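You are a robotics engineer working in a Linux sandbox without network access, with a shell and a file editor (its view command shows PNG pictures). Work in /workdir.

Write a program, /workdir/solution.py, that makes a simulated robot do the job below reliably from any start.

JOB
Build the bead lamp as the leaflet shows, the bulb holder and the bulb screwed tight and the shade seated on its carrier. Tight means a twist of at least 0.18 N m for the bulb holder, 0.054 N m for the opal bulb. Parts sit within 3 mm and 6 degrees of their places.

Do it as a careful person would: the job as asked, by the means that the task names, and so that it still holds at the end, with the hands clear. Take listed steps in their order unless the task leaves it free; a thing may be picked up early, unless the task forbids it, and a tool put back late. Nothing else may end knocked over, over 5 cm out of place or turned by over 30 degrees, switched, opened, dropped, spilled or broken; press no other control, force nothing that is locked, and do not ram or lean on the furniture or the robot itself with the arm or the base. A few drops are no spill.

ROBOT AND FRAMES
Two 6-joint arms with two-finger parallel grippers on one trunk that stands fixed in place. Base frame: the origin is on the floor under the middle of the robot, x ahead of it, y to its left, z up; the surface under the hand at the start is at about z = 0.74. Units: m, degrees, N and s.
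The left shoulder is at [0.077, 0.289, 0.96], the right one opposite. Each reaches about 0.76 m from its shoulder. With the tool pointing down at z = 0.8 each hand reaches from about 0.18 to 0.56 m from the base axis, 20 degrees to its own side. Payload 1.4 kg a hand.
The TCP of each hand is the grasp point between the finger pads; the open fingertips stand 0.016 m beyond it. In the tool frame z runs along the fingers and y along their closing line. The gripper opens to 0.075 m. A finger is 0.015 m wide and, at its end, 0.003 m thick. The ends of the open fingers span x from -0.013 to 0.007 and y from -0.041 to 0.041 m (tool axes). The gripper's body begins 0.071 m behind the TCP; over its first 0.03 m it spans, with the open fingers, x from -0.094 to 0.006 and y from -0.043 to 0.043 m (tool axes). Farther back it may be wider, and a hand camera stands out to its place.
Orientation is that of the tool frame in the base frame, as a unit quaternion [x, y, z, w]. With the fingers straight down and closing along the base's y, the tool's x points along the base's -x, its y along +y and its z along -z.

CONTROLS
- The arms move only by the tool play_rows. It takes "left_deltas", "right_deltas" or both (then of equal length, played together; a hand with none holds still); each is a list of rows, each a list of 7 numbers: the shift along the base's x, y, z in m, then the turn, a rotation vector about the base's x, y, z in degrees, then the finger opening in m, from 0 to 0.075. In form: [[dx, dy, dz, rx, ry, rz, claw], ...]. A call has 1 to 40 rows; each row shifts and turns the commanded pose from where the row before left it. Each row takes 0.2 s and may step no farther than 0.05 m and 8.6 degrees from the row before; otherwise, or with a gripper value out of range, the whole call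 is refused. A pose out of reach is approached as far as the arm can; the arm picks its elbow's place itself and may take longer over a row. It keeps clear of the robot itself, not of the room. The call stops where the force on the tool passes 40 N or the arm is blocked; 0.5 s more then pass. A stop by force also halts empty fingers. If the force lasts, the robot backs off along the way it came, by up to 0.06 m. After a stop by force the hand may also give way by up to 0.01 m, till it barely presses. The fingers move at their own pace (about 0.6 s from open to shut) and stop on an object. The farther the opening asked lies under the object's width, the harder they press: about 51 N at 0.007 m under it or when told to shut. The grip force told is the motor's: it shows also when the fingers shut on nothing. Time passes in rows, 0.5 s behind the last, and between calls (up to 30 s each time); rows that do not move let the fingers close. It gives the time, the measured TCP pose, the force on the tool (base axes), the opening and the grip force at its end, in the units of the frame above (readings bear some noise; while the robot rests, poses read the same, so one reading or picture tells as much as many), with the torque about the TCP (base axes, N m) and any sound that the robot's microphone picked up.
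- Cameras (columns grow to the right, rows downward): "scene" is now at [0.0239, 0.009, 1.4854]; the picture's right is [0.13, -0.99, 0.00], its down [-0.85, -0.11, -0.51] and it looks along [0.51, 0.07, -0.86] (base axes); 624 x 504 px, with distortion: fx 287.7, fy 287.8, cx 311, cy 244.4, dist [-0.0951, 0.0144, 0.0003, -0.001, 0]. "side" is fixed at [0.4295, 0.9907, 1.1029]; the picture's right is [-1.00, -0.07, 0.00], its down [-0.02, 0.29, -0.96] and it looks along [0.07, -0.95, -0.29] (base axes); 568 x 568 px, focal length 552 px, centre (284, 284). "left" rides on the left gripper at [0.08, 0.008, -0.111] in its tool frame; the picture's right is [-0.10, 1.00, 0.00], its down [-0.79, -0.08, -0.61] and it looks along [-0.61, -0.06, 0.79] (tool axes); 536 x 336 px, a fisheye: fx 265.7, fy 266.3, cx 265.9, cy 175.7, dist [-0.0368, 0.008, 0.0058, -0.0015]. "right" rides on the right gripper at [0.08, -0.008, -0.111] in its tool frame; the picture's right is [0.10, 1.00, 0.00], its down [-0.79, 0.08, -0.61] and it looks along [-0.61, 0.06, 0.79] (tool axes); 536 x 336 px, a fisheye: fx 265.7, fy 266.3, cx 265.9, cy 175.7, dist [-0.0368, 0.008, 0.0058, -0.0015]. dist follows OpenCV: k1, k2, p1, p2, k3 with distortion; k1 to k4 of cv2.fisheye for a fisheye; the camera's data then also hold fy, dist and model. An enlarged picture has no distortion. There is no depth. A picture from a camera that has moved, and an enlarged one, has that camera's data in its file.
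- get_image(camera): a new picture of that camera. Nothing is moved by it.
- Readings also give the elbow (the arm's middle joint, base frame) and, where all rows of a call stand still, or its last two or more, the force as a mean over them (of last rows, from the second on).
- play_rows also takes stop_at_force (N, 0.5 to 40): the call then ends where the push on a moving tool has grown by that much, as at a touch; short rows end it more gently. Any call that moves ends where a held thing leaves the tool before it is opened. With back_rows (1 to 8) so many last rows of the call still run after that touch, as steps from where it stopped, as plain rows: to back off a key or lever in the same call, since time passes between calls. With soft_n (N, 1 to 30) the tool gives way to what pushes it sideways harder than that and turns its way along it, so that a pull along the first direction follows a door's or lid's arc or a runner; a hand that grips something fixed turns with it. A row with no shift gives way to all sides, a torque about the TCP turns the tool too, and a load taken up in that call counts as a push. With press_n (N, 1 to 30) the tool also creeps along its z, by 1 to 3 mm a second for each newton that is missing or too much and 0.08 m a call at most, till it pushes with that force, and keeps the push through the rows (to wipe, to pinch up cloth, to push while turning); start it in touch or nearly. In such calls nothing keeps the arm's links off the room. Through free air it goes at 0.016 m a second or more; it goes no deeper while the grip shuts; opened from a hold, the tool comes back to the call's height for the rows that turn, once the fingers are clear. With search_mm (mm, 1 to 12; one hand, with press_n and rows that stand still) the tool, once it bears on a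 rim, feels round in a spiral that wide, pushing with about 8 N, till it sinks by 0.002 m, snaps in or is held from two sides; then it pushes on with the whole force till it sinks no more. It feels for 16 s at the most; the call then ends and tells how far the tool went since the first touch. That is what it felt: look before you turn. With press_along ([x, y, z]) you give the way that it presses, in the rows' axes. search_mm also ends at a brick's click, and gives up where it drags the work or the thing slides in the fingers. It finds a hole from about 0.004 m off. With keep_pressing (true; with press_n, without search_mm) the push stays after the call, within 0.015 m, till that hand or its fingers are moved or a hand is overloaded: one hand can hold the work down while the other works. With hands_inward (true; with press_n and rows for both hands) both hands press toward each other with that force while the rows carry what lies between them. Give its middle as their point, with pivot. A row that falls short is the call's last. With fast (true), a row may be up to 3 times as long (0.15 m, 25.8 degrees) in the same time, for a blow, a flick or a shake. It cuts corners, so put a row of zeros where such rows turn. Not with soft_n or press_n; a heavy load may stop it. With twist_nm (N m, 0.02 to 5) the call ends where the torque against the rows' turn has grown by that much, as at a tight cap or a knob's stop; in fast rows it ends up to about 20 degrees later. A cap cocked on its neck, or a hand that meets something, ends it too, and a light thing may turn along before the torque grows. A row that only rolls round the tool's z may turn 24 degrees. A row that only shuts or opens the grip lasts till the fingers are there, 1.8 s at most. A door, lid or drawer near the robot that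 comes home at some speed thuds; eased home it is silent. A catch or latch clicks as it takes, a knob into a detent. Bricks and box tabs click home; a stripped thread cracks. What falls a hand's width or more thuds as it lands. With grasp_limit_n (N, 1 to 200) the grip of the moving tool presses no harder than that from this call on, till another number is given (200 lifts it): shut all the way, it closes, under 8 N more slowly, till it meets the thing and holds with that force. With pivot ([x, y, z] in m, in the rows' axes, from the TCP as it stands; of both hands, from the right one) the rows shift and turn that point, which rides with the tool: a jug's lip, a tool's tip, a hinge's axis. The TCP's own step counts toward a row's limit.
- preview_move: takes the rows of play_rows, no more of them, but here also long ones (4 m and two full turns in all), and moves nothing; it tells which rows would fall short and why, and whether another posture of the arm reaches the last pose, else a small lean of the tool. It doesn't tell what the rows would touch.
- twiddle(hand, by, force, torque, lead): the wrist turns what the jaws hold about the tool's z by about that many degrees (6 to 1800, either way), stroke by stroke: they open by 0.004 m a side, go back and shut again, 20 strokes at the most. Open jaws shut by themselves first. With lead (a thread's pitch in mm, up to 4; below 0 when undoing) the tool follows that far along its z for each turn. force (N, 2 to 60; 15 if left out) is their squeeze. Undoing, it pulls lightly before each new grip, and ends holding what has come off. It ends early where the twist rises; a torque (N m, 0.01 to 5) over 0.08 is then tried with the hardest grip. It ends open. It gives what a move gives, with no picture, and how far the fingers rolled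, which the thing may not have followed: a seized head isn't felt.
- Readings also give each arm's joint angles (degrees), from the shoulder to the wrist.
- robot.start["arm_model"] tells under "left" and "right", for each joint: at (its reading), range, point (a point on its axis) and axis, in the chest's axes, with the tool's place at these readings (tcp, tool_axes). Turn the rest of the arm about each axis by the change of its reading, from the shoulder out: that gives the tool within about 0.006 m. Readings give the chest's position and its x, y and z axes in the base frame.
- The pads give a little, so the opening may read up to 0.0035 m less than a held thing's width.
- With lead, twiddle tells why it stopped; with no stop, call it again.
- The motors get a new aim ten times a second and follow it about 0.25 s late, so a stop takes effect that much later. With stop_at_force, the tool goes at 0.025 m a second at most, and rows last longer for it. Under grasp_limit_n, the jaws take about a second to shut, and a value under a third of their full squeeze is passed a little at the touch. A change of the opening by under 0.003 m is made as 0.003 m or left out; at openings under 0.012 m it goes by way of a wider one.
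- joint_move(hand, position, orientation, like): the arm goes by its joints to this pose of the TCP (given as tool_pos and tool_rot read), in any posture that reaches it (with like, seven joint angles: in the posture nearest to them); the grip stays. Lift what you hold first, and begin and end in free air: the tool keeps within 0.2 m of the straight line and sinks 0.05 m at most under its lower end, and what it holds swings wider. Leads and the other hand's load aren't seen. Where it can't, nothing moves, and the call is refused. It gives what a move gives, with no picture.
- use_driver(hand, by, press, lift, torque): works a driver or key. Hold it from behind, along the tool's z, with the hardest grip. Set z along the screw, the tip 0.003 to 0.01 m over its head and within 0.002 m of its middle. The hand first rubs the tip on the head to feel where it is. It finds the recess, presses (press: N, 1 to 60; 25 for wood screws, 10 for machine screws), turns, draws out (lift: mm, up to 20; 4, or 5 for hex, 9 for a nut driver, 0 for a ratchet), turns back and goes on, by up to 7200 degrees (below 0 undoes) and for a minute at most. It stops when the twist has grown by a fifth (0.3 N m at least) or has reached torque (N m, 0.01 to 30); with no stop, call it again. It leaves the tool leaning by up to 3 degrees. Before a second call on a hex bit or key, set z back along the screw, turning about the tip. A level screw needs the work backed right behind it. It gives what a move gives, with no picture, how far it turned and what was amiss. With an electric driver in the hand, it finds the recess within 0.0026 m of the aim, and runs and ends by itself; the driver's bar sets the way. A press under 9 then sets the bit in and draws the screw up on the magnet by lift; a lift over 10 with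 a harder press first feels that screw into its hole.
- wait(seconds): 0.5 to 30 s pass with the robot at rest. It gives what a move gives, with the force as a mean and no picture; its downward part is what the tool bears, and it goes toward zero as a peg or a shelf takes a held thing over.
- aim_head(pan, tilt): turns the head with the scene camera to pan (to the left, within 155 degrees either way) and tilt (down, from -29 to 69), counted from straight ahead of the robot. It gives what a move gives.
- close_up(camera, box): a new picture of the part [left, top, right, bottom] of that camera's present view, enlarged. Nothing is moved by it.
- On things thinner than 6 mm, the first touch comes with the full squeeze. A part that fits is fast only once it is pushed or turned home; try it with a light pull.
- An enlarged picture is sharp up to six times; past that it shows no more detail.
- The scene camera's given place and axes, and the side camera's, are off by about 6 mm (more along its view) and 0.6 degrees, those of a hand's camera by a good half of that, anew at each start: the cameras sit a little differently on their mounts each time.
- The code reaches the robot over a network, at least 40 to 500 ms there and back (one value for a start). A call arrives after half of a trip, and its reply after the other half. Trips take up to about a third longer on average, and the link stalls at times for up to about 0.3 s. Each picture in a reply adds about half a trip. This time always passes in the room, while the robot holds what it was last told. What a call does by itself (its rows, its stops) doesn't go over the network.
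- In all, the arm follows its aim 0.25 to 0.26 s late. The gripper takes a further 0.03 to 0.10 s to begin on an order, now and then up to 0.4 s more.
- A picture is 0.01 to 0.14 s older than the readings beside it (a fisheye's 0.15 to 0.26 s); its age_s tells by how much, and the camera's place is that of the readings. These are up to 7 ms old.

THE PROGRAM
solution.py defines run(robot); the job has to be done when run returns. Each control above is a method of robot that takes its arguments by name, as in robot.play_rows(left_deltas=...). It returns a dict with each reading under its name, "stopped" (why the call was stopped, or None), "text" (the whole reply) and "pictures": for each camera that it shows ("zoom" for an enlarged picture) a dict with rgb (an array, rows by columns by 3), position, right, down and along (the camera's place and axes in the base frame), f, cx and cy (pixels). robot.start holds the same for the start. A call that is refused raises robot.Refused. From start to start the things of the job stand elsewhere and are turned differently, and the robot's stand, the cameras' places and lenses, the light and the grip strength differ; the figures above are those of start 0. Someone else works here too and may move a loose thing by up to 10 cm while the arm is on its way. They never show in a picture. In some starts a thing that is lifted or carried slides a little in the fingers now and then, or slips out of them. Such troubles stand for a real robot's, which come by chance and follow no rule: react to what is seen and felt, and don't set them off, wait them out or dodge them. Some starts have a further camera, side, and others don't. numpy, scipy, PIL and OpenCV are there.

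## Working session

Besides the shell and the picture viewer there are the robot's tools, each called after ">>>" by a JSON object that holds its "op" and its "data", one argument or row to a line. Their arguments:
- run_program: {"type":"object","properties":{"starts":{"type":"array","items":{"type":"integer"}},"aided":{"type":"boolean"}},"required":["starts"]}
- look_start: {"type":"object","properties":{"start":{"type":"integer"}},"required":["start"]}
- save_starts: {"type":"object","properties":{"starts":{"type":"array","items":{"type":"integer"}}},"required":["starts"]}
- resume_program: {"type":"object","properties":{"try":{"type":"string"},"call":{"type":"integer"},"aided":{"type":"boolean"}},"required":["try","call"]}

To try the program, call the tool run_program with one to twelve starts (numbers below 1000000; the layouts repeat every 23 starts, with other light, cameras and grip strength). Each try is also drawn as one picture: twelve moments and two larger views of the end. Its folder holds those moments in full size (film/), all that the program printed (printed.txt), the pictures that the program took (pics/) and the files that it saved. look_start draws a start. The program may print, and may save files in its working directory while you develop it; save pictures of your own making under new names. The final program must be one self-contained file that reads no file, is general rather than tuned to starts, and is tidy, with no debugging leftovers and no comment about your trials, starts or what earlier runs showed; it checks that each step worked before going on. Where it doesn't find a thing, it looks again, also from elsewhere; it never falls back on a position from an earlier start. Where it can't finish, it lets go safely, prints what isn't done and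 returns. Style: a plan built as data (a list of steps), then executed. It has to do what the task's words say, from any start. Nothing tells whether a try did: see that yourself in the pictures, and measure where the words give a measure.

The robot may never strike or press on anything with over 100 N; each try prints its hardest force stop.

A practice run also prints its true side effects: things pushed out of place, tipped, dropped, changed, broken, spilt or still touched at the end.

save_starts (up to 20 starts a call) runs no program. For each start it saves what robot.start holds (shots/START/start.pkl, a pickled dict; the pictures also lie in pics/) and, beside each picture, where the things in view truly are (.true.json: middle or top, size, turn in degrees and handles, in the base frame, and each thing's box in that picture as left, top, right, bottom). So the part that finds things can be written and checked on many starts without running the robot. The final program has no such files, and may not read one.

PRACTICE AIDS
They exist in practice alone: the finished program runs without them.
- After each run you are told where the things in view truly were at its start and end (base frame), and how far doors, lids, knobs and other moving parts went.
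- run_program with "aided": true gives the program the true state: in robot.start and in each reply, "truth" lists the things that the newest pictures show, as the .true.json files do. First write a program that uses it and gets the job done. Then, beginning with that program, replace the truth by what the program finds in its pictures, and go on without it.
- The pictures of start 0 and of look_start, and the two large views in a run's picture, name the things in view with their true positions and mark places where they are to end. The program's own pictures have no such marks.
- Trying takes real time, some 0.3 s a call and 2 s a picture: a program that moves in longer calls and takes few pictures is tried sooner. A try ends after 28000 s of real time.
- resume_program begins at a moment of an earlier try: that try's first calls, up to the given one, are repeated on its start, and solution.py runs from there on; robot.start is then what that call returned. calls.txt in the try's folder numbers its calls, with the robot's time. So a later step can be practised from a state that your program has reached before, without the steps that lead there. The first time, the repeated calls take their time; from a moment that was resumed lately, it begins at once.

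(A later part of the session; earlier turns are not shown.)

>>> {"op": "run_program", "data": {
  "starts": [90,104,119,149,116,170,169,106,127,162,159,105],
  "aided": true
}}

```text
start 90: the program ran to its end; ended at 1235 s after 902 calls; force stops 0; side effects: none; picture: runs/040_start90/film.png
truly, at the start (base frame, m): weighted lamp foot middle [0.446, 0.108, 0.825], turned -90.0 degrees; blue lamp bead middle [0.322, 0.038, 0.759], turned -18.0 degrees; cream lamp bead middle [0.302, 0.28, 0.756], turned 178.0 degrees; red lamp bead middle [0.498, 0.294, 0.754], turned 103.0 degrees; green lamp bead middle [0.477, 0.223, 0.752], turned -93.0 degrees; brass shade carrier middle [0.373, 0.543, 0.748], turned 159.0 degrees; coiled rope shade middle [0.379, -0.259, 0.806], turned 115.0 degrees; bulb holder middle [0.6, 0.022, 0.753], turned -125.0 degrees; opal bulb middle [0.258, -0.105, 0.757], turned 133.0 degrees; drilled bulb block middle [0.47, -0.03, 0.751], turned -90.0 degrees
truly, at the end (base frame, m): weighted lamp foot middle [0.283, 0.152, 0.825], turned -119.0 degrees; blue lamp bead middle [0.282, 0.152, 0.781], turned -5.0 degrees; cream lamp bead middle [0.283, 0.153, 0.816], turned 176.0 degrees; red lamp bead middle [0.282, 0.153, 0.847], turned 42.0 degrees; green lamp bead middle [0.283, 0.152, 0.874], turned -124.0 degrees; brass shade carrier middle [0.283, 0.152, 0.894], turned 120.0 degrees; coiled rope shade middle [0.284, 0.153, 0.955], turned 165.0 degrees; bulb holder middle [0.283, 0.152, 0.923], turned -2.0 degrees; opal bulb middle [0.283, 0.152, 0.962], turned -144.0 degrees
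TROUBLE t=105 the foot is not where it was @ stand>bring>fetch>take
The lamp is built.

start 104: the program ran to its end; ended at 1220 s after 823 calls; force stops 0; side effects: none; picture: runs/040_start104/film.png
truly, at the start (base frame, m): weighted lamp foot middle [0.446, 0.134, 0.825], turned -90.0 degrees; blue lamp bead middle [0.466, 0.277, 0.759], turned 60.0 degrees; cream lamp bead middle [0.46, 0.375, 0.756], turned 54.0 degrees; red lamp bead middle [0.643, 0.214, 0.754], turned -174.0 degrees; green lamp bead middle [0.316, 0.163, 0.752], turned -145.0 degrees; brass shade carrier middle [0.539, 0.569, 0.748], turned -58.0 degrees; coiled rope shade middle [0.499, -0.184, 0.806], turned -85.0 degrees; bulb holder middle [0.559, 0.216, 0.753], turned -37.0 degrees; opal bulb middle [0.67, 0.081, 0.757], turned 72.0 degrees; drilled bulb block middle [0.52, 0.02, 0.751], turned -90.0 degrees
truly, at the end (base frame, m): weighted lamp foot middle [0.332, -0.058, 0.825], turned -110.0 degrees; blue lamp bead middle [0.331, -0.058, 0.781], turned -2.0 degrees; cream lamp bead middle [0.331, -0.058, 0.816], turned -11.0 degrees; red lamp bead middle [0.331, -0.058, 0.847], turned 150.0 degrees; green lamp bead middle [0.331, -0.058, 0.874], turned -161.0 degrees; brass shade carrier middle [0.331, -0.058, 0.894], turned -108.0 degrees; coiled rope shade middle [0.332, -0.058, 0.955], turned -56.0 degrees; bulb holder middle [0.332, -0.058, 0.923], turned 154.0 degrees; opal bulb middle [0.332, -0.058, 0.962], turned 76.0 degrees
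TROUBLE t=126 the foot slipped out of the fingers @ stand>bring>put_down>travel>follow>follow>play
The lamp is built.

start 119: the program ran to its end; ended at 1209 s after 722 calls; force stops 0; side effects: none; picture: runs/040_start119/film.png
truly, at the start (base frame, m): weighted lamp foot middle [0.613, 0.02, 0.825], turned 29.0 degrees; blue lamp bead middle [0.378, 0.028, 0.759], turned -100.0 degrees; cream lamp bead middle [0.486, 0.201, 0.756], turned 135.0 degrees; red lamp bead middle [0.57, 0.253, 0.754], turned 109.0 degrees; green lamp bead middle [0.405, 0.158, 0.752], turned 71.0 degrees; brass shade carrier middle [0.465, 0.396, 0.748], turned 175.0 degrees; coiled rope shade middle [0.439, -0.233, 0.806], turned -86.0 degrees; bulb holder middle [0.456, -0.005, 0.753], turned -80.0 degrees; opal bulb middle [0.666, -0.169, 0.757], turned -168.0 degrees; drilled bulb block middle [0.57, -0.18, 0.751], turned -90.0 degrees
truly, at the end (base frame, m): weighted lamp foot middle [0.383, -0.143, 0.825], turned -24.0 degrees; blue lamp bead middle [0.384, -0.143, 0.781], turned -140.0 degrees; cream lamp bead middle [0.384, -0.143, 0.816], turned 61.0 degrees; red lamp bead middle [0.383, -0.144, 0.847], turned 36.0 degrees; green lamp bead middle [0.383, -0.143, 0.874], turned 18.0 degrees; brass shade carrier middle [0.383, -0.143, 0.894], turned 50.0 degrees; coiled rope shade middle [0.383, -0.141, 0.955], turned -57.0 degrees; bulb holder middle [0.383, -0.143, 0.923], turned 158.0 degrees; opal bulb middle [0.383, -0.143, 0.962], turned 91.0 degrees
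The lamp is built.

start 149: the program ran to its end; ended at 1350 s after 810 calls; force stops 0; side effects: none; picture: runs/040_start149/film.png
truly, at the start (base frame, m): weighted lamp foot middle [0.475, 0.134, 0.825], turned -179.0 degrees; blue lamp bead middle [0.277, 0.019, 0.759], turned 154.0 degrees; cream lamp bead middle [0.5, 0.265, 0.756], turned -10.0 degrees; red lamp bead middle [0.348, 0.211, 0.754], turned -18.0 degrees; green lamp bead middle [0.28, 0.36, 0.752], turned 148.0 degrees; brass shade carrier middle [0.447, 0.473, 0.748], turned 66.0 degrees; coiled rope shade middle [0.355, -0.337, 0.806], turned 130.0 degrees; bulb holder middle [0.387, -0.042, 0.753], turned -77.0 degrees; opal bulb middle [0.619, -0.059, 0.757], turned -70.0 degrees; drilled bulb block middle [0.47, -0.08, 0.751], turned -90.0 degrees
truly, at the end (base frame, m): weighted lamp foot middle [0.291, -0.124, 0.825], turned 146.0 degrees; blue lamp bead middle [0.29, -0.124, 0.781], turned 103.0 degrees; cream lamp bead middle [0.291, -0.124, 0.816], turned -74.0 degrees; red lamp bead middle [0.291, -0.124, 0.847], turned -65.0 degrees; green lamp bead middle [0.291, -0.124, 0.874], turned 25.0 degrees; brass shade carrier middle [0.291, -0.124, 0.894], turned -33.0 degrees; coiled rope shade middle [0.292, -0.124, 0.955], turned 128.0 degrees; bulb holder middle [0.291, -0.124, 0.923], turned -155.0 degrees; opal bulb middle [0.291, -0.124, 0.962], turned 119.0 degrees
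TROUBLE t=944 the bulb slipped out of the fingers @ screw>thread>hover>fetch>put_down>travel>follow>follow>pla
The lamp is built.

start 116: the program ran to its end; ended at 1057 s after 709 calls; force stops 0; side effects: none; picture: runs/040_start116/film.png
truly, at the start (base frame, m): weighted lamp foot middle [0.34, -0.108, 0.825], turned 94.0 degrees; blue lamp bead middle [0.385, 0.278, 0.759], turned -54.0 degrees; cream lamp bead middle [0.496, 0.019, 0.756], turned -74.0 degrees; red lamp bead middle [0.374, 0.042, 0.754], turned -132.0 degrees; green lamp bead middle [0.28, 0.031, 0.752], turned 54.0 degrees; brass shade carrier middle [0.415, 0.486, 0.748], turned -166.0 degrees; coiled rope shade middle [0.533, -0.38, 0.806], turned 120.0 degrees; bulb holder middle [0.489, 0.092, 0.753], turned 20.0 degrees; opal bulb middle [0.469, -0.099, 0.765], turned 108.0 degrees; drilled bulb block middle [0.463, -0.147, 0.751], turned -100.0 degrees
truly, at the end (base frame, m): weighted lamp foot middle [0.338, -0.106, 0.825], turned 87.0 degrees; blue lamp bead middle [0.337, -0.107, 0.781], turned -122.0 degrees; cream lamp bead middle [0.337, -0.106, 0.816], turned -113.0 degrees; red lamp bead middle [0.338, -0.107, 0.847], turned -140.0 degrees; green lamp bead middle [0.338, -0.107, 0.874], turned 3.0 degrees; brass shade carrier middle [0.338, -0.107, 0.894], turned 82.0 degrees; coiled rope shade middle [0.338, -0.106, 0.955], turned 165.0 degrees; bulb holder middle [0.338, -0.106, 0.923], turned 63.0 degrees; opal bulb middle [0.338, -0.106, 0.962], turned -152.0 degrees; drilled bulb block middle [0.463, -0.147, 0.751], turned -100.0 degrees
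The lamp is built.

start 170: the program ran to its end; ended at 1159 s after 718 calls; force stops 0; side effects: none; picture: runs/040_start170/film.png
truly, at the start (base frame, m): weighted lamp foot middle [0.463, 0.089, 0.825], turned -167.0 degrees; blue lamp bead middle [0.421, 0.33, 0.759], turned -101.0 degrees; cream lamp bead middle [0.594, 0.15, 0.756], turned -53.0 degrees; red lamp bead middle [0.317, 0.189, 0.754], turned -153.0 degrees; green lamp bead middle [0.445, 0.209, 0.752], turned 77.0 degrees; brass shade carrier middle [0.453, 0.54, 0.748], turned -120.0 degrees; coiled rope shade middle [0.407, -0.22, 0.806], turned 6.0 degrees; bulb holder middle [0.431, -0.044, 0.753], turned -88.0 degrees; opal bulb middle [0.656, 0.0, 0.757], turned 91.0 degrees; drilled bulb block middle [0.52, -0.08, 0.751], turned -90.0 degrees
truly, at the end (base frame, m): weighted lamp foot middle [0.329, 0.071, 0.825], turned -178.0 degrees; blue lamp bead middle [0.329, 0.071, 0.781], turned -158.0 degrees; cream lamp bead middle [0.329, 0.07, 0.816], turned -85.0 degrees; red lamp bead middle [0.329, 0.071, 0.847], turned -158.0 degrees; green lamp bead middle [0.329, 0.071, 0.874], turned 44.0 degrees; brass shade carrier middle [0.329, 0.071, 0.894], turned 163.0 degrees; coiled rope shade middle [0.328, 0.07, 0.955], turned -7.0 degrees; bulb holder middle [0.329, 0.071, 0.923], turned -133.0 degrees; opal bulb middle [0.329, 0.071, 0.962], turned 136.0 degrees
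TROUBLE t=180 the cream is not where it was @ thread>hover>fetch>take
The lamp is built.

start 169: the program ran to its end; ended at 1132 s after 713 calls; force stops 0; side effects: none; picture: runs/040_start169/film.png
truly, at the start (base frame, m): weighted lamp foot middle [0.513, 0.0, 0.825], turned 76.0 degrees; blue lamp bead middle [0.51, 0.248, 0.759], turned -88.0 degrees; cream lamp bead middle [0.532, 0.386, 0.756], turned -20.0 degrees; red lamp bead middle [0.387, 0.146, 0.754], turned -119.0 degrees; green lamp bead middle [0.419, -0.141, 0.752], turned 89.0 degrees; brass shade carrier middle [0.464, 0.541, 0.748], turned -11.0 degrees; coiled rope shade middle [0.432, -0.307, 0.806], turned -120.0 degrees; bulb holder middle [0.678, -0.358, 0.753], turned 22.0 degrees; opal bulb middle [0.688, -0.126, 0.757], turned 70.0 degrees; drilled bulb block middle [0.57, -0.13, 0.751], turned -90.0 degrees
truly, at the end (base frame, m): weighted lamp foot middle [0.374, 0.022, 0.825], turned 84.0 degrees; blue lamp bead middle [0.375, 0.021, 0.781], turned -125.0 degrees; cream lamp bead middle [0.374, 0.022, 0.816], turned -89.0 degrees; red lamp bead middle [0.374, 0.022, 0.847], turned -140.0 degrees; green lamp bead middle [0.374, 0.022, 0.874], turned 111.0 degrees; brass shade carrier middle [0.374, 0.021, 0.894], turned -82.0 degrees; coiled rope shade middle [0.376, 0.022, 0.955], turned -74.0 degrees; bulb holder middle [0.374, 0.022, 0.923], turned -103.0 degrees; opal bulb middle [0.374, 0.022, 0.962], turned 152.0 degrees
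TROUBLE t=766 the bulb has turned in the fingers @ screw>thread>hover>see_over_lamp
The lamp is built.

start 106: the program ran to its end; ended at 1020 s after 670 calls; force stops 0; side effects: none; picture: runs/040_start106/film.png
truly, at the start (base frame, m): weighted lamp foot middle [0.5, 0.12, 0.825], turned -90.0 degrees; blue lamp bead middle [0.331, 0.313, 0.759], turned -30.0 degrees; cream lamp bead middle [0.543, 0.309, 0.756], turned -61.0 degrees; red lamp bead middle [0.438, 0.229, 0.754], turned 82.0 degrees; green lamp bead middle [0.677, 0.235, 0.752], turned -174.0 degrees; brass shade carrier middle [0.461, 0.565, 0.748], turned -139.0 degrees; coiled rope shade middle [0.428, -0.191, 0.806], turned -176.0 degrees; bulb holder middle [0.41, -0.01, 0.753], turned 28.0 degrees; opal bulb middle [0.64, 0.03, 0.757], turned 49.0 degrees; drilled bulb block middle [0.52, -0.03, 0.751], turned -90.0 degrees
truly, at the end (base frame, m): weighted lamp foot middle [0.333, 0.105, 0.825], turned -113.0 degrees; blue lamp bead middle [0.333, 0.105, 0.781], turned -65.0 degrees; cream lamp bead middle [0.333, 0.105, 0.816], turned -95.0 degrees; red lamp bead middle [0.332, 0.105, 0.847], turned 62.0 degrees; green lamp bead middle [0.332, 0.105, 0.874], turned 137.0 degrees; brass shade carrier middle [0.332, 0.105, 0.894], turned -169.0 degrees; coiled rope shade middle [0.333, 0.105, 0.955], turned -160.0 degrees; bulb holder middle [0.333, 0.105, 0.923], turned 123.0 degrees; opal bulb middle [0.333, 0.105, 0.962], turned 100.0 degrees
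The lamp is built.

start 127: the program ran to its end; ended at 1269 s after 796 calls; force stops 0; side effects: none; picture: runs/040_start127/film.png
truly, at the start (base frame, m): weighted lamp foot middle [0.446, 0.134, 0.825], turned -90.0 degrees; blue lamp bead middle [0.466, 0.278, 0.759], turned 60.0 degrees; cream lamp bead middle [0.46, 0.375, 0.756], turned 54.0 degrees; red lamp bead middle [0.643, 0.214, 0.754], turned -174.0 degrees; green lamp bead middle [0.316, 0.163, 0.752], turned -145.0 degrees; brass shade carrier middle [0.538, 0.569, 0.748], turned -58.0 degrees; coiled rope shade middle [0.499, -0.184, 0.806], turned -85.0 degrees; bulb holder middle [0.559, 0.216, 0.753], turned -37.0 degrees; opal bulb middle [0.67, 0.082, 0.757], turned 72.0 degrees; drilled bulb block middle [0.52, 0.02, 0.751], turned -90.0 degrees
truly, at the end (base frame, m): weighted lamp foot middle [0.325, -0.065, 0.825], turned -139.0 degrees; blue lamp bead middle [0.326, -0.066, 0.781], turned -9.0 degrees; cream lamp bead middle [0.325, -0.065, 0.816], turned -28.0 degrees; red lamp bead middle [0.325, -0.065, 0.847], turned 126.0 degrees; green lamp bead middle [0.325, -0.066, 0.874], turned -169.0 degrees; brass shade carrier middle [0.326, -0.066, 0.894], turned -116.0 degrees; coiled rope shade middle [0.328, -0.066, 0.955], turned -56.0 degrees; bulb holder middle [0.325, -0.065, 0.923], turned 11.0 degrees; opal bulb middle [0.325, -0.065, 0.962], turned 97.0 degrees
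TROUBLE t=202 the cream is not where it was @ thread>hover>fetch>take
The lamp is built.

start 162: the program ran to its end; ended at 1382 s after 734 calls; force stops 0; side effects: none; picture: runs/040_start162/film.png
truly, at the start (base frame, m): weighted lamp foot middle [0.34, -0.108, 0.825], turned 94.0 degrees; blue lamp bead middle [0.385, 0.278, 0.759], turned -54.0 degrees; cream lamp bead middle [0.496, 0.019, 0.756], turned -74.0 degrees; red lamp bead middle [0.374, 0.042, 0.754], turned -132.0 degrees; green lamp bead middle [0.28, 0.031, 0.752], turned 54.0 degrees; brass shade carrier middle [0.415, 0.486, 0.748], turned -166.0 degrees; coiled rope shade middle [0.533, -0.38, 0.806], turned 120.0 degrees; bulb holder middle [0.489, 0.092, 0.753], turned 20.0 degrees; opal bulb middle [0.469, -0.099, 0.765], turned 108.0 degrees; drilled bulb block middle [0.463, -0.147, 0.751], turned -100.0 degrees
truly, at the end (base frame, m): weighted lamp foot middle [0.299, -0.095, 0.825], turned 105.0 degrees; blue lamp bead middle [0.299, -0.095, 0.781], turned -108.0 degrees; cream lamp bead middle [0.298, -0.096, 0.816], turned -105.0 degrees; red lamp bead middle [0.299, -0.095, 0.847], turned -119.0 degrees; green lamp bead middle [0.298, -0.095, 0.874], turned 37.0 degrees; brass shade carrier middle [0.299, -0.096, 0.894], turned 73.0 degrees; coiled rope shade middle [0.299, -0.095, 0.955], turned 172.0 degrees; bulb holder middle [0.299, -0.095, 0.923], turned 67.0 degrees; opal bulb middle [0.299, -0.095, 0.962], turned -98.0 degrees; drilled bulb block middle [0.463, -0.147, 0.751], turned -100.0 degrees
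TROUBLE t=136 the blue slipped out of the fingers @ thread>hover>fetch>take>move>follow>follow>play
TROUBLE t=986 the bulb has turned in the fingers @ screw>thread>hover>see_over_lamp
The lamp is built.

start 159: the program ran to its end; ended at 1761 s after 1117 calls; force stops 0; side effects: bl bulb on the floor; picture: runs/040_start159/film.png
truly, at the start (base frame, m): weighted lamp foot middle [0.446, 0.108, 0.825], turned -91.0 degrees; blue lamp bead middle [0.322, 0.038, 0.759], turned -18.0 degrees; cream lamp bead middle [0.302, 0.28, 0.756], turned 178.0 degrees; red lamp bead middle [0.498, 0.294, 0.754], turned 102.0 degrees; green lamp bead middle [0.477, 0.223, 0.752], turned -94.0 degrees; brass shade carrier middle [0.373, 0.543, 0.748], turned 159.0 degrees; coiled rope shade middle [0.379, -0.259, 0.806], turned 115.0 degrees; bulb holder middle [0.6, 0.021, 0.753], turned -125.0 degrees; opal bulb middle [0.258, -0.105, 0.757], turned 132.0 degrees; drilled bulb block middle [0.47, -0.03, 0.751], turned -90.0 degrees
truly, at the end (base frame, m): weighted lamp foot middle [0.281, -0.077, 0.825], turned -123.0 degrees; blue lamp bead middle [0.281, -0.077, 0.781], turned -19.0 degrees; cream lamp bead middle [0.281, -0.078, 0.816], turned 178.0 degrees; red lamp bead middle [0.281, -0.077, 0.847], turned 28.0 degrees; green lamp bead middle [0.281, -0.078, 0.874], turned -142.0 degrees; brass shade carrier middle [0.281, -0.077, 0.894], turned 88.0 degrees; coiled rope shade middle [0.427, -0.361, 0.806], turned 45.0 degrees; bulb holder middle [0.281, -0.077, 0.923], turned -13.0 degrees
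TROUBLE t=106 the foot did not stay where it was put @ stand>bring>put_down
TROUBLE t=1278 the bulb is nowhere to be seen @ within_reach>locate
TROUBLE t=1497 the bulb is not where it was @ screw>thread>hover>fetch>take
TROUBLE t=1552 the bulb is not where it was @ screw>thread>hover>fetch>take
TROUBLE t=1623 the bulb is not where it was @ screw>thread>hover>fetch>take
TROUBLE t=1687 the bulb is not where it was @ screw>thread>hover>fetch>take
TROUBLE t=1753 the bulb is not where it was @ screw>thread>hover>fetch>take
Given up. Not done: screw in the bulb, seat the shade.

start 105: the program ran to its end; ended at 1378 s after 963 calls; force stops 0; side effects: none; picture: runs/040_start105/film.png
truly, at the start (base frame, m): weighted lamp foot middle [0.518, 0.062, 0.825], turned -5.0 degrees; blue lamp bead middle [0.642, 0.109, 0.759], turned 100.0 degrees; cream lamp bead middle [0.389, 0.167, 0.756], turned 113.0 degrees; red lamp bead middle [0.418, 0.26, 0.754], turned 13.0 degrees; green lamp bead middle [0.715, 0.001, 0.752], turned 125.0 degrees; brass shade carrier middle [0.503, 0.472, 0.748], turned 62.0 degrees; coiled rope shade middle [0.567, -0.372, 0.806], turned -42.0 degrees; bulb holder middle [0.374, 0.059, 0.753], turned 155.0 degrees; opal bulb middle [0.383, -0.093, 0.757], turned 119.0 degrees; drilled bulb block middle [0.57, -0.18, 0.751], turned -90.0 degrees
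truly, at the end (base frame, m): weighted lamp foot middle [0.381, -0.109, 0.825], turned -49.0 degrees; blue lamp bead middle [0.381, -0.11, 0.781], turned 44.0 degrees; cream lamp bead middle [0.381, -0.11, 0.816], turned 73.0 degrees; red lamp bead middle [0.381, -0.109, 0.847], turned -58.0 degrees; green lamp bead middle [0.381, -0.11, 0.874], turned 78.0 degrees; brass shade carrier middle [0.381, -0.11, 0.894], turned -11.0 degrees; coiled rope shade middle [0.382, -0.109, 0.955], turned -12.0 degrees; bulb holder middle [0.381, -0.109, 0.923], turned 65.0 degrees; opal bulb middle [0.381, -0.109, 0.962], turned 177.0 degrees
The lamp is built.
```

```bash
cd /workdir; ls; ls src tools exp; wc -l src/*.py; ls runs | tail -15
```

```text
exp
log.txt
pics
runs
shots
solution.py
src
start0
tools
view
exp:
blind.py
collect.py
dev.py
e1.py
e10.py
e2.py
e3.py
e4.py
e5.py
e6.py
e7.py
e8.py
e9.py
full.py
prims.py
res.py
search.py
watchdog.py

src:
a_geom.py
b_view.py
c_shapes.py
d_fit.py
e_arm.py
f_room.py
g_look.py
h_scene.py
i_grasp.py
j_plan.py
k_skills.py
l_mount.py
m_screw.py
n_run.py

tools:
build.py
chains.py
cl.sh
common.py
fake.py
hand0.py
handposes.pkl
kin0.py
lagcmp.py
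lg.sh
mk.sh
mont.py
mos.py
off.py
offers.py
regress.py
relook.py
replay.py
resurvey.py
shapes.pkl
shapes0.py
slips.py
sm.sh
sub.py
sv.py
t1.py
t2.py
t3.py
t4.py
t5.py
t6.py
t7.py
t8.py
tsurvey.py
worst.py
ws.py
    89 src/a_geom.py
   103 src/b_view.py
   173 src/c_shapes.py
   198 src/d_fit.py
   320 src/e_arm.py
   155 src/f_room.py
   196 src/g_look.py
   237 src/h_scene.py
   138 src/i_grasp.py
   148 src/j_plan.py
   205 src/k_skills.py
   170 src/l_mount.py
    92 src/m_screw.py
   157 src/n_run.py
  2381 total
039_start169
039_start170
039_start90
040_start104
040_start105
040_start106
040_start116
040_start119
040_start127
040_start149
040_start159
040_start162
040_start169
040_start170
040_start90
```

```bash
cd /workdir; grep -n "FIND\|not where\|search\|lost" runs/040_start159/log.txt | head -80; cat /tmp/cov.py
```

```text
13:>> search_table  
17:FIND bulb right [0.253, -0.596, 0.758] [0.258, -0.105, 0.757]
18:FIND cream right None [0.302, 0.28, 0.756]
22:FIND cream right None [0.302, 0.28, 0.756]
26:FIND cream right [0.298, 0.28, 0.756] [0.302, 0.28, 0.756]
74:>> search_table  
78:FIND bulb right [0.243, -0.585, 0.758] [-2.188, -0.063, 0.017]
268:>> search_table  
272:FIND bulb right [0.665, -0.604, 0.758] [-2.188, -0.063, 0.017]
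273:FIND holder right None [0.6, 0.021, 0.753]
277:FIND holder right [0.6, 0.024, 0.753] [0.6, 0.021, 0.753]
435:>> search_table  
439:FIND bulb right None [-2.188, -0.063, 0.017]
443:FIND bulb right None [-2.188, -0.063, 0.017]
447:FIND bulb right None [-2.188, -0.063, 0.017]
451:FIND bulb right None [-2.188, -0.063, 0.017]
455:FIND bulb right None [-2.188, -0.063, 0.017]
459:FIND bulb right None [-2.188, -0.063, 0.017]
465:FIND bulb left None [-2.188, -0.063, 0.017]
469:FIND bulb left None [-2.188, -0.063, 0.017]
473:FIND bulb left None [-2.188, -0.063, 0.017]
477:FIND bulb left None [-2.188, -0.063, 0.017]
481:FIND bulb left None [-2.188, -0.063, 0.017]
485:FIND bulb left None [-2.188, -0.063, 0.017]
789:>> search_lamp  
802:>> search_table  
806:FIND bulb right None [-2.188, -0.063, 0.017]
810:FIND bulb right None [-2.188, -0.063, 0.017]
814:FIND bulb right None [-2.188, -0.063, 0.017]
818:FIND bulb right None [-2.188, -0.063, 0.017]
822:FIND bulb right None [-2.188, -0.063, 0.017]
826:FIND bulb right None [-2.188, -0.063, 0.017]
832:FIND bulb left None [-2.188, -0.063, 0.017]
836:FIND bulb left None [-2.188, -0.063, 0.017]
840:FIND bulb left None [-2.188, -0.063, 0.017]
844:FIND bulb left None [-2.188, -0.063, 0.017]
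848:FIND bulb left None [-2.188, -0.063, 0.017]
852:FIND bulb left None [-2.188, -0.063, 0.017]
865:>> search_lamp  
878:>> search_table  
882:FIND bulb right None [-2.188, -0.063, 0.017]
886:FIND bulb right None [-2.188, -0.063, 0.017]
890:FIND bulb right None [-2.188, -0.063, 0.017]
894:FIND bulb right None [-2.188, -0.063, 0.017]
898:FIND bulb right None [-2.188, -0.063, 0.017]
902:FIND bulb right None [-2.188, -0.063, 0.017]
908:FIND bulb left None [-2.188, -0.063, 0.017]
912:FIND bulb left None [-2.188, -0.063, 0.017]
916:FIND bulb left None [-2.188, -0.063, 0.017]
920:FIND bulb left None [-2.188, -0.063, 0.017]
924:FIND bulb left [0.22, 0.022, 0.758] [-2.188, -0.063, 0.017]
947:>> search_lamp  
960:>> search_table  
964:FIND bulb right [0.247, -0.599, 0.758] [-2.188, -0.063, 0.017]
971:TROUBLE t=1497 the bulb is not where it was @ screw>thread>hover>fetch>take
979:>> search_lamp  
992:>> search_table  
996:FIND bulb right [0.247, -0.597, 0.758] [-2.188, -0.063, 0.017]
1003:TROUBLE t=1552 the bulb is not where it was @ screw>thread>hover>fetch>take
1011:>> search_lamp  
1024:>> search_table  
1028:FIND bulb right None [-2.188, -0.063, 0.017]
1032:FIND bulb right [0.409, -0.592, 0.758] [-2.188, -0.063, 0.017]
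1039:TROUBLE t=1623 the bulb is not where it was @ screw>thread>hover>fetch>take
1047:>> search_lamp  
1060:>> search_table  
1064:FIND bulb right [0.24, -0.588, 0.758] [-2.188, -0.063, 0.017]
1071:TROUBLE t=1687 the bulb is not where it was @ screw>thread>hover>fetch>take
1079:>> search_lamp  
1092:>> search_table  
1096:FIND bulb right [0.242, -0.586, 0.758] [-2.188, -0.063, 0.017]
1103:TROUBLE t=1753 the bulb is not where it was @ screw>thread>hover>fetch>take
import sys;sys.path.insert(0,'/workdir/tools')
from relook import *
np.set_printoptions(precision=2)
class Rob:
    def __init__(s,st): s.start=st
st=pickle.load(open('/workdir/shots/0/start.pkl','rb'));room=Room(Rob(st))
x,y=np.meshgrid(np.arange(0.22,0.8,0.06),np.arange(0.64,-0.56,-0.04),indexing='ij');P=np.c_[x.ravel(),y.ravel(),np.full(x.size,0.76)]
def cover(post):
    n=0
    for arm,side in zip(room.arms,(1,-1)):
        v=View(st['pictures'][arm.side],arm.side)
        for p in post:
            q=np.radians([side*p[0],*p[1:],0,0]);T=arm.model.forward(q);v.T=T@arm.mount
            c,r=arm_balls(arm,q[None],OPEN)
            if side==1: print(p,T[:3,3],'low %.2f'%(c[0,:,2]-r).min(),'cam',v.T[:3,3])
            h=Thing('hand',finger_pieces(OPEN),T)
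            n=n+(v.inside(v.project(P),20)&(apply(inv(v.T),P)[:,2]>0.1)&~h.hides(v.T[:3,3],P,0.008)&(np.linalg.norm(P-v.T[:3,3],axis=1)<0.6))
    for row in n.reshape(x.shape)[::-1]: print(''.join(map(str,row)))
cover([(t,o,-0.8*o,66) for t,o in ((-35, -10), (-15, 22), (20, 28), (50, 20), (60, -15), (10, -15))])
```

```bash
cd /workdir; cat src/h_scene.py; sed -n 1,40p runs/040_start159/log.txt; ls runs/040_start159 | head -30
```

```text
from g_look import *


def scene_view(robot):
    """One sharp picture of the table, put together from enlarged parts of the head camera's view."""
    whole = View(robot.get_image(camera="scene")["pictures"]["scene"])
    region = np.array([[x, y, z] for x in (0.14, 0.84) for y in (-0.6, 0.72) for z in (TABLE, TABLE + 0.13)])
    uv = whole.project(region)
    size = [whole.width, whole.height]
    low, high = np.clip(uv.min(0), 0, size), np.clip(uv.max(0), 0, size)
    counts = np.ceil((high - low) / np.multiply(size, 0.36)).astype(int)
    zooms = []
    for cell in itertools.product(*map(range, counts)):
        box = np.r_[low + (high - low) * cell / counts - 6, low + (high - low) * np.add(cell, 1) / counts + 6]
        zooms.append(zoom_of(robot, whole, np.clip(box, 0, size + size)))
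    focal = 850.0
    corners = np.array([(np.array([[0, 0], [z.width, z.height]]) - z.centre) / z.f for z in zooms]) * focal
    centre = -corners[:, 0].min(0)
    shape = tuple(int(v) for v in corners[:, 1].max(0) + centre)
    total, weight = np.zeros(shape[::-1] + (3,), np.float32), np.full(shape[::-1], 1e-6, np.float32)
    for zoom in zooms:
        k = focal / zoom.f
        M = np.c_[k * np.eye(2), centre - k * zoom.centre]
        ramps = [np.minimum(np.arange(n), np.arange(n)[::-1]).clip(0, 20) for n in (zoom.height, zoom.width)]
        share = cv2.warpAffine(np.outer(*ramps).astype(np.float32), M, shape)
        gain = np.exp(-zoom.table @ UNTONES).astype(np.float32)
        total += cv2.warpAffine((zoom.rgb + np.float32(12)) * gain, M, shape) * share[..., None]
        weight += share
    R = whole.T[:3, :3]
    return View(dict(rgb=np.clip(total / weight[..., None] - 12, 0, 255), position=whole.T[:3, 3], right=R[:, 0],
                     down=R[:, 1], along=R[:, 2], f=focal, cx=centre[0] + 0.5, cy=centre[1] + 0.5))


GRID = np.stack(np.meshgrid(np.arange(0.12, 0.96, 0.002), np.arange(-0.6, 0.76, 0.002), indexing="ij"), -1)
# How a thing is spotted: a colour, the height on its axis and the radius (m) of a patch
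# of that colour, and the tilts (degrees) at which the thing can rest on the table.
PATCHES = {
    "foot": ("foot", 0.0185, 0.06, [0]),
    "shade": ("rope", 0.03, 0.06, [0, 111.3]),
    "blue": ("blue", 0.019, 0.027, [0, 90]),
    "red": ("red", 0.0145, 0.021, [0, 90]),
    "green": ("green", 0.012, 0.018, [0, 90]),
    "block": ("walnut", 0.016, 0.028, [0]),
    "bulb": ("opal", GLOBE, 0.02, [71, 102]),
    "cream": ("cream", 0.0165, 0.024, [0, 90]),
    "holder": ("black", 0.0275, 0.012, [90, 0, 180]),
    "carrier": ("brass", 0.008, 0.013, [0]),
}
# The wood's grain and shadows can mimic these, so more of their outline has to show.
COLOURLESS = ("bulb", "cream", "holder")


def top_view(view, height):
    """The tones that a view shows on a level plane so far over the table, and where it shows any."""
    P = apply(inv(view.T), np.dstack([GRID, np.full(GRID.shape[:2], TABLE + height)]))
    uv = view.pixels(P)
    return view.tones(sample(view.image, uv)), view.inside(uv, 2) & (P[..., 2] > 0.04)


def find_front(view):
    """The x of the table's front edge."""
    tones, _ = top_view(view, 0.0)
    wood = (np.abs(tones) < [0.6, 0.1, 0.12]).all(2)[:, np.abs(GRID[0, :, 1] - 0.05) < 0.4].mean(1)
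    steps = np.cumsum(np.where(GRID[:, 0, 0] < 0.4, wood - 0.4, 0))
    return GRID[steps.argmin(), 0, 0] + 0.012


def find_leaflet(view):
    """The room that the standing leaflet takes up, as a thing."""
    tones, _ = top_view(view, 0.0)
    paper = (ndimage.uniform_filter(tones[..., 1] + tones[..., 2], 3) < -0.2) & (tones[..., 0] > -0.2)
    paper = ndimage.uniform_filter(paper.astype(float), 5) > 0.4
    paper = ndimage.binary_opening(ndimage.binary_fill_holes(paper & (GRID[..., 0] > 0.35)), np.ones((9, 9)))
    labels, count = ndimage.label(paper)
    sizes = ndimage.sum(paper, labels, range(1, count + 1))
    if count == 0 or sizes.max() < 3000:
        return []
    points = GRID[labels == 1 + sizes.argmax()]
    ways = about(UP, np.radians(np.arange(-40, 41)))[:, :2, :2]
    depths = np.einsum("pi,wi->wp", points, ways[:, :, 0])
    way = ways[np.argmin(np.percentile(depths, 12, axis=1) - np.percentile(depths, 1, axis=1))]
    local = points @ way
    front = np.percentile(local[:, 0], 1) - 0.008
    low, high = np.percentile(local[local[:, 0] < front + 0.035, 1], [0.5, 99.5])
    piece = prism([(0, 0), (180, 0), (90, 280), (40, 280)], 1000 * low - 10, 1000 * high + 10, None)
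    R = np.eye(3)
    R[:2, :2] = way
    return [Thing("leaflet", [piece], pose(R, R[:, 0] * front + TABLE * UP))]


def rests(name, tilt, step=6):
    """Poses of a thing that rests at a tilt with its patch over the origin, one for each heading."""
    R = about(Y, math.radians(tilt))
    lowest = min((piece.points @ R[2]).min() for piece in SHAPES[name])
    T = pose(R, [-R[0, 2] * PATCHES[name][1], 0, TABLE - lowest])
    span = 90 if name in ("carrier", "block") else 1 if tilt % 180 == 0 else 360
    return pose(about(UP, np.radians(np.arange(0, span, step)))) @ T


def patches(room, view, hiding, colour, level, radius):
    """The likeliest places on the table under a round patch of colour at a level."""
    tones, shown = top_view(view, level - TABLE)
    reach = int(radius / 0.002 * 1.7)
    x, y = np.mgrid[-reach:reach + 1, -reach:reach + 1] * 0.002 / radius
    apart, sector = np.hypot(x, y), np.round(np.arctan2(y, x) * 2 / np.pi) % 4
    parts = [apart < 0.9] + [(apart > 1.25) & (apart < 1.7) & (sector == k) for k in range(4)]
    inner, *outer = (np.float32(part / part.sum()) for part in parts)
    contrast = np.array([cv2.filter2D(tones, -1, inner - part) for part in outer])
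    contrast = contrast[..., 0].clip(0) if colour in ("cream", "opal") else np.linalg.norm(contrast, axis=3)
    contrast = np.sort(contrast, 0)[:2].mean(0)
    score = cv2.filter2D(likeness(tones, colour), -1, inner) * contrast / (contrast + 0.3)
    score *= shown & (GRID[..., 0] > room.front - 0.01) & (GRID[..., 0] < 0.86)
    peaks = np.flatnonzero((score == ndimage.maximum_filter(score, reach)) & (score > 0.08))
    places = GRID.reshape(-1, 2)[peaks[np.argsort(-score.flat[peaks])]]
    points = np.c_[places, np.full(len(places), level)]
    for thing in hiding:
        points = points[~thing.hides(view.T[:3, 3], points, 0.015 if thing.name == "hand" else -0.001)]
    return points[:5] * [1, 1, 0]


def possible(thing, poses, others):
    """Those of the poses in which a thing is not inside another, and leans on one if its tilt needs that."""
    points = apply(poses, thing.dots).reshape(-1, 3)
    free = np.min([np.full(len(points), 0.06)] + [t.distance(points) for t in others], 0).reshape(len(poses), -1)
    leans = (poses[:, 2, 2] < 0) & (thing.name == "bulb")
    return poses[(free.min(1) > -0.008) & (~leans | (free[:, thing.dots[:, 2] < 0.017].min(1) < 0.004))]


def refine(view, thing, hiding, search, within=0.001):
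    """Fit a thing on the table to a view whose place is known. Gives the share met and the points' number."""
    view = view.cut(apply(thing.T, thing.dots), 60)
    return fit([(view, thing)], [resting([thing], search)], hiding, search, (0.005, 0.004, 2 * within))[0]


def find(room, view, name, pieces=None, within=0.001):
    """Search a view for a thing that stands or lies on the table. Gives it, or None.

    The likely places in a hand camera's view are examined in enlarged pictures."""
    thing, best, best_share = Thing(name, pieces or SHAPES[name]), None, 0.68 if name in COLOURLESS else 0.5
    others = list(room.things.values())
    hiding = others + room.fixtures[1:] + [arm.hand for arm in room.arms]
    colour, height, radius, tilts = PATCHES[name]
    rested = np.vstack([rests(name, tilt, 6 if name in ("bulb", "carrier") else 12) for tilt in tilts])
    search = 0.008 + 0.3 * radius
    places = patches(room, view, hiding, colour, apply(rested[0], height * UP)[2], radius)
    if name == "cream":
        places = np.vstack([patches(room, view, hiding, "hole", TABLE + 0.0315, 0.0055), places])
    for place in places:
        poses, results = possible(thing, shifted(rested, place), others), []
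        if not len(poses):
            continue
        close = view if view.name == "scene" else enlarge(room.robot, view, apply(poses, thing.dots).reshape(-1, 3))
        for thing.T in [poses[0], *ranked([close], thing, poses, hiding, search)[:3]]:
            usual = abs(thing.T[2, 2] - rested[0, 2, 2]) < 0.1
            share, count = refine(close, thing, hiding, search, within)
            score = (share - 0.5 + 0.08 * usual) * count if count else -np.inf
            results.append((score, share - 2 / max(count, 1), thing.T))
        _, share, T = max(results, key=lambda result: result[0])
        if share > best_share:
            best, best_share = Thing(name, thing.pieces, T), share + 0.08
        if share > 0.73:
            break
    return best


def first_survey(room, view):
    """Find the table's edge and the leaflet, and correct the head camera's place by the large things' sizes."""
    room.front = find_front(view)
    room.fixtures += find_leaflet(view)
    found = [find(room, view, name, within=0.003) for name in ("foot", "shade", "block", "carrier")]
    found = [thing for thing in found if thing is not None]
    for _ in range(2 if found else 0):
        frees = [Free([view], view.T[:3, 3], spread(0.007, 0.6))] + [resting([thing], 0.05) for thing in found]
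        fit([(view, thing) for thing in found], frees, found, reaches=(0.005, 0.003, 0.002))
    room.head = view.T


def take_stock(room, view):
    """Check in a view that the things are where they were, and search it for those that are not."""
    loose = [thing for thing in room.standing() if thing not in room.lamp]
    everything = list(room.things.values()) + [part for arm in room.arms for part in (arm.hand, arm.links)]
    for thing in loose:
        T = thing.T
        share, count = refine(view, thing, everything, 0.004)
        if count and share < (0.75 if thing.name == "bulb" else 0.6):
            del room.things[thing.name]
        elif np.linalg.norm(thing.T[:3, 3] - T[:3, 3]) < 0.003 + thing.doubt:
            thing.T = T
    if room.lamp:
        foot = room.lamp[0]
        solid = [thing for thing in room.lamp if thing.name != "carrier"]
        lamp = Thing("foot", [piece.moved(inv(foot.T) @ t.T) for t in solid for piece in t.pieces], foot.T)
        if refine(view, lamp, [t for t in everything if t not in solid and t.name in room.things], 0.008)[0] < 0.5:
            members = {thing.name: room.things.pop(thing.name) for thing in room.lamp}
            lamp = find(room, view, "foot", lamp.pieces) or foot
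            room.things.update(members)
        shift = (lamp.T[:3, 3] - foot.T[:3, 3]) * [1, 1, 0]
        if np.linalg.norm(shift) > 0.004:
            for thing in room.lamp:
                thing.T, foot.doubt = shifted(thing.T, shift), 0.003
    find_missing(room, view)


def find_missing(room, view):
    for name in PATCHES:
        if name not in room.things:
            thing = find(room, view, name)
            if thing is not None:
                room.things[name] = thing


def survey(room):
    """Take the empty hands out of the head camera's view and find all things that it shows."""
    for arm in room.arms:
        if arm.held is None:
            room.park(arm)
    if room.head is None:
        room.robot.aim_head(pan=5, tilt=60)
    view = scene_view(room.robot)
    view.table = table_tone(view, room, room.standing())
    if room.head is None:
        first_survey(room, view)
    view.T = room.head
    take_stock(room, view)
    return view


def begin(room):
    """Find all things, and measure by them how the arms truly stood at the start."""
    eyes = [Eye(room, arm) for arm in room.arms]
    for eye in eyes:
        eye.find_mount()
        eye.arm.follow(np.linspace(eye.arm.q, np.r_[eye.arm.q[0], READY[1:]], 8)[1:])
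    survey(room)
    match(room, eyes)
    for eye in eyes:
        eye.learn()
SAVED foot 0
  #3 t=4.3 play r13  [0.2514, -0.13, 1.1797] F [1.4, -1.2, -2.7] M [0.08, 0.04, 0.04] 0.075 0.0  
     miss [2.1, -0.1, 2.7, 0.1, -0.3, -0.1] dq [-0.3, -27.4, -11.4, -2.4, -0.2, -42.1] lag [0.31, -1.02, 0.56, -0.54, -0.45, -0.23] lev [20.0, 27.0, 9.0]
  #4 t=7.5 play l12  [0.2548, 0.465, 1.1778] F [0.7, -1.2, -2.8] M [0.1, -0.02, 0.01] 0.075 0.1  
     miss [0.9, -0.2, 0.8, 0.2, -0.4, -0.2] dq [-0.0, -19.1, -24.3, 3.4, -1.0, -40.2] lag [0.04, -0.36, -0.57, 0.75, -0.21, -0.49] lev [20.0, 27.0, 9.0]
  #5 t=11.9 play r18  [0.187, -0.4105, 1.0031] F [2.0, 1.3, 1.5] M [0.0, 0.05, -0.06] 0.075 0.1  
     miss [-3.3, -0.2, 0.8, -0.6, -0.1, -0.7] dq [-82.0, -1.4, 38.4, -0.2, -0.5, 0.4] lag [0.18, 0.04, 0.75, -0.47, 0.0, 0.26] lev [17.0, 25.0, -0.0]
  #6 t=14.7 play l10  [0.1568, 0.4401, 1.0021] F [1.9, 0.9, 3.4] M [-0.09, -0.02, -0.01] 0.075 0.2  
     miss [-0.9, -0.1, -0.2, -0.8, 0.7, 0.5] dq [14.8, 1.0, 36.4, 1.0, 0.3, -0.4] lag [0.03, -0.09, 0.67, 0.0, 0.4, -0.12] lev [18.0, 24.0, -1.0]
  #7 t=16.0 aim_ r0 {'pan': 5, 'tilt': 60} [0.1868, -0.4104, 1.0029] F [1.1, 1.0, 1.6] M [-0.02, 0.01, -0.05] 0.075 0.0  
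SURVEY 1 front 0.206 {'foot': [0.444, 0.11, 0.825, 0], 'shade': [0.38, -0.256, 0.806, 0], 'blue': [0.32, 0.039, 0.759, 0], 'red': [0.495, 0.296, 0.754, 0], 'green': [0.474, 0.225, 0.752, 0], 'block': [0.469, -0.027, 0.751, 0], 'holder': [0.598, 0.025, 0.753, 90], 'carrier': [0.368, 0.543, 0.748, 0]} 8.3s
SURVEY 2 front 0.206 {'foot': [0.444, 0.11, 0.825, 0], 'shade': [0.38, -0.258, 0.806, 0], 'blue': [0.32, 0.039, 0.759, 0], 'red': [0.495, 0.297, 0.755, 0], 'green': [0.474, 0.225, 0.752, 0], 'block': [0.469, -0.029, 0.751, 0], 'holder': [0.599, 0.025, 0.753, 90], 'carrier': [0.368, 0.545, 0.748, 0]} 0.9s
>> search_table  
  #22 t=33.5 play r6  [0.2843, -0.4594, 1.0398] F [-2.4, 1.0, -2.6] M [-0.02, 0.04, 0.02] 0.075 0.1  
     miss [0.2, -1.0, -6.8, 1.3, 0.9, 0.6] dq [3.6, 7.7, -13.9, -12.0, 2.0, 1.6] lag [1.08, -0.13, -0.09, -0.57, -0.29, 1.22] lev [26.0, 30.0, 5.0]
look1 r [-5.4, -4.5, -1.7, -0.1, 0.5, -0.2] blo0 sha82  {'sha': [0.7, 1.2, -0.0]} 0.2s 
FIND bulb right [0.253, -0.596, 0.758] [0.258, -0.105, 0.757]
FIND cream right None [0.302, 0.28, 0.756]
  #40 t=50.4 play r8  [0.4376, -0.3957, 0.9993] F [-9.3, 1.3, -4.1] M [0.03, 0.02, 0.06] 0.075 0.0  
     miss [-5.0, 5.2, -0.8, -0.0, 0.8, -0.2] dq [21.8, 29.4, -24.4, 0.5, -1.2, 2.3] lag [0.28, 0.78, -1.11, -0.21, -0.46, 0.31] lev [38.0, 29.0, 4.0]
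look2 r [-0.9, -2.1, 0.4, 0.2, -0.1, 0.1] blo85 hol75 sha84   0.2s 
FIND cream right None [0.302, 0.28, 0.756]
  #52 t=61.1 play r10  [0.4517, -0.1531, 0.9876] F [-4.8, -2.4, -2.5] M [-0.01, 0.01, 0.01] 0.075 0.1  
     miss [2.1, 2.0, 3.0, 0.5, -0.8, 0.8] dq [34.6, 6.1, -6.0, -0.8, 0.7, -1.0] lag [0.38, 0.91, -0.82, -0.16, -0.2, 0.25] lev [41.0, 29.0, 4.0]
look3 r [-0.4, 0.9, -0.3, -0.2, 0.1, 0.1] car19 foo96 gre62 blo98 blu100 hol83 red45   0.4s 
FIND cream right [0.298, 0.28, 0.756] [0.302, 0.28, 0.756]
  #60 t=70.3 play r14  [0.1852, -0.4014, 1.0042] F [3.8, 0.8, 1.0] M [-0.04, -0.03, -0.1] 0.075 0.0  
     miss [1.9, -1.3, 2.3, -1.0, 0.1, -0.9] dq [-59.6, -42.7, 43.9, 14.5, -1.2, 2.1] lag [-0.67, -0.41, 0.46, 0.34, 0.04, -0.49] lev [18.0, 25.0, -0.0]
>> take  left foot  
  #61 t=75.0 play l18  [0.4159, 0.1177, 0.9396] F [0.4, 0.5, 0.8] M [0.04, 0.11, 0.03] 0.075 0.1  
     miss [-2.4, 1.1, 1.0, -0.1, -0.1, -0.5] dq [-80.7, 31.3, -17.1, -34.9, -4.2, 3.4] lag [-0.37, 0.75, -0.92, -0.42, -0.16, 0.11] lev [38.0, 30.0, 5.0]
look4 l [-1.0, -7.7, 2.2, 0.5, -0.6, 0.4] foo99 bul0 gre100 sha96 blo98 blu100 hol72 red100  {'blu': [0.9, 1.2, -0.0]} 0.5s 
  #63 t=77.9 play l6  [0.4359, 0.1166, 0.9031] F [0.2, 0.0, 2.0] M [0.03, 0.06, 0.06] 0.0381 0.1  
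     miss [0.9, -2.3, 3.0, -0.3, -0.4, 0.0] dq [1.1, 5.5, 1.1, -6.6, -1.3, 1.1] lag [0.31, 0.82, 0.27, -0.44, -0.27, 0.51] lev [40.0, 29.0, 5.0]
look5 l [-0.1, 0.3, 0.4, -0.0, -0.1, 0.1] foo99 gre94 sha97 blo98 blu96 hol72 red88   0.3s 
  #65 t=80.6 play l6  [0.4467, 0.1112, 0.8739] F [-1.7, -0.9, 1.9] M [0.03, 0.05, 0.11] 0.0381 0.0  
     miss [0.9, -1.1, 1.5, -0.2, -0.3, 0.3] dq [-0.0, 4.6, 0.2, -4.6, -0.3, 0.7] lag [0.29, 0.84, 0.21, -0.27, -0.38, 0.8] lev [41.0, 29.0, 5.0]
  #66 t=81.8 play l2  [0.444, 0.1126, 0.8713] F [-3.4, 1.4, 0.1] M [-0.02, -0.1, 0.04] 0.0381 0.1  
     miss [-1.7, 0.4, -2.3, 0.1, 0.3, 0.1] dq [-0.1, 0.1, 0.4, 0.2, 0.0, 0.6] lag [0.34, 0.78, -0.17, 0.35, -0.43, 0.54] lev [41.0, 28.0, 5.0]
  #67 t=83.1 play l2  [0.444, 0.1125, 0.8695] F [-3.7, 2.1, -0.4] M [0.03, 0.01, 0.06] 0.0381 0.1  
blue.pkl
bulb.pkl
calls.txt
carrier.pkl
cream.pkl
film
film.png
foot.pkl
green.pkl
holder.pkl
lag.txt
log.txt
look001.jpg
look001.pkl
look002.jpg
look002.pkl
look003.jpg
look003.pkl
look004.jpg
look004.pkl
look005.jpg
look005.pkl
look006.jpg
look006.pkl
look007.jpg
look007.pkl
look008.jpg
look008.pkl
look009.jpg
look009.pkl
```

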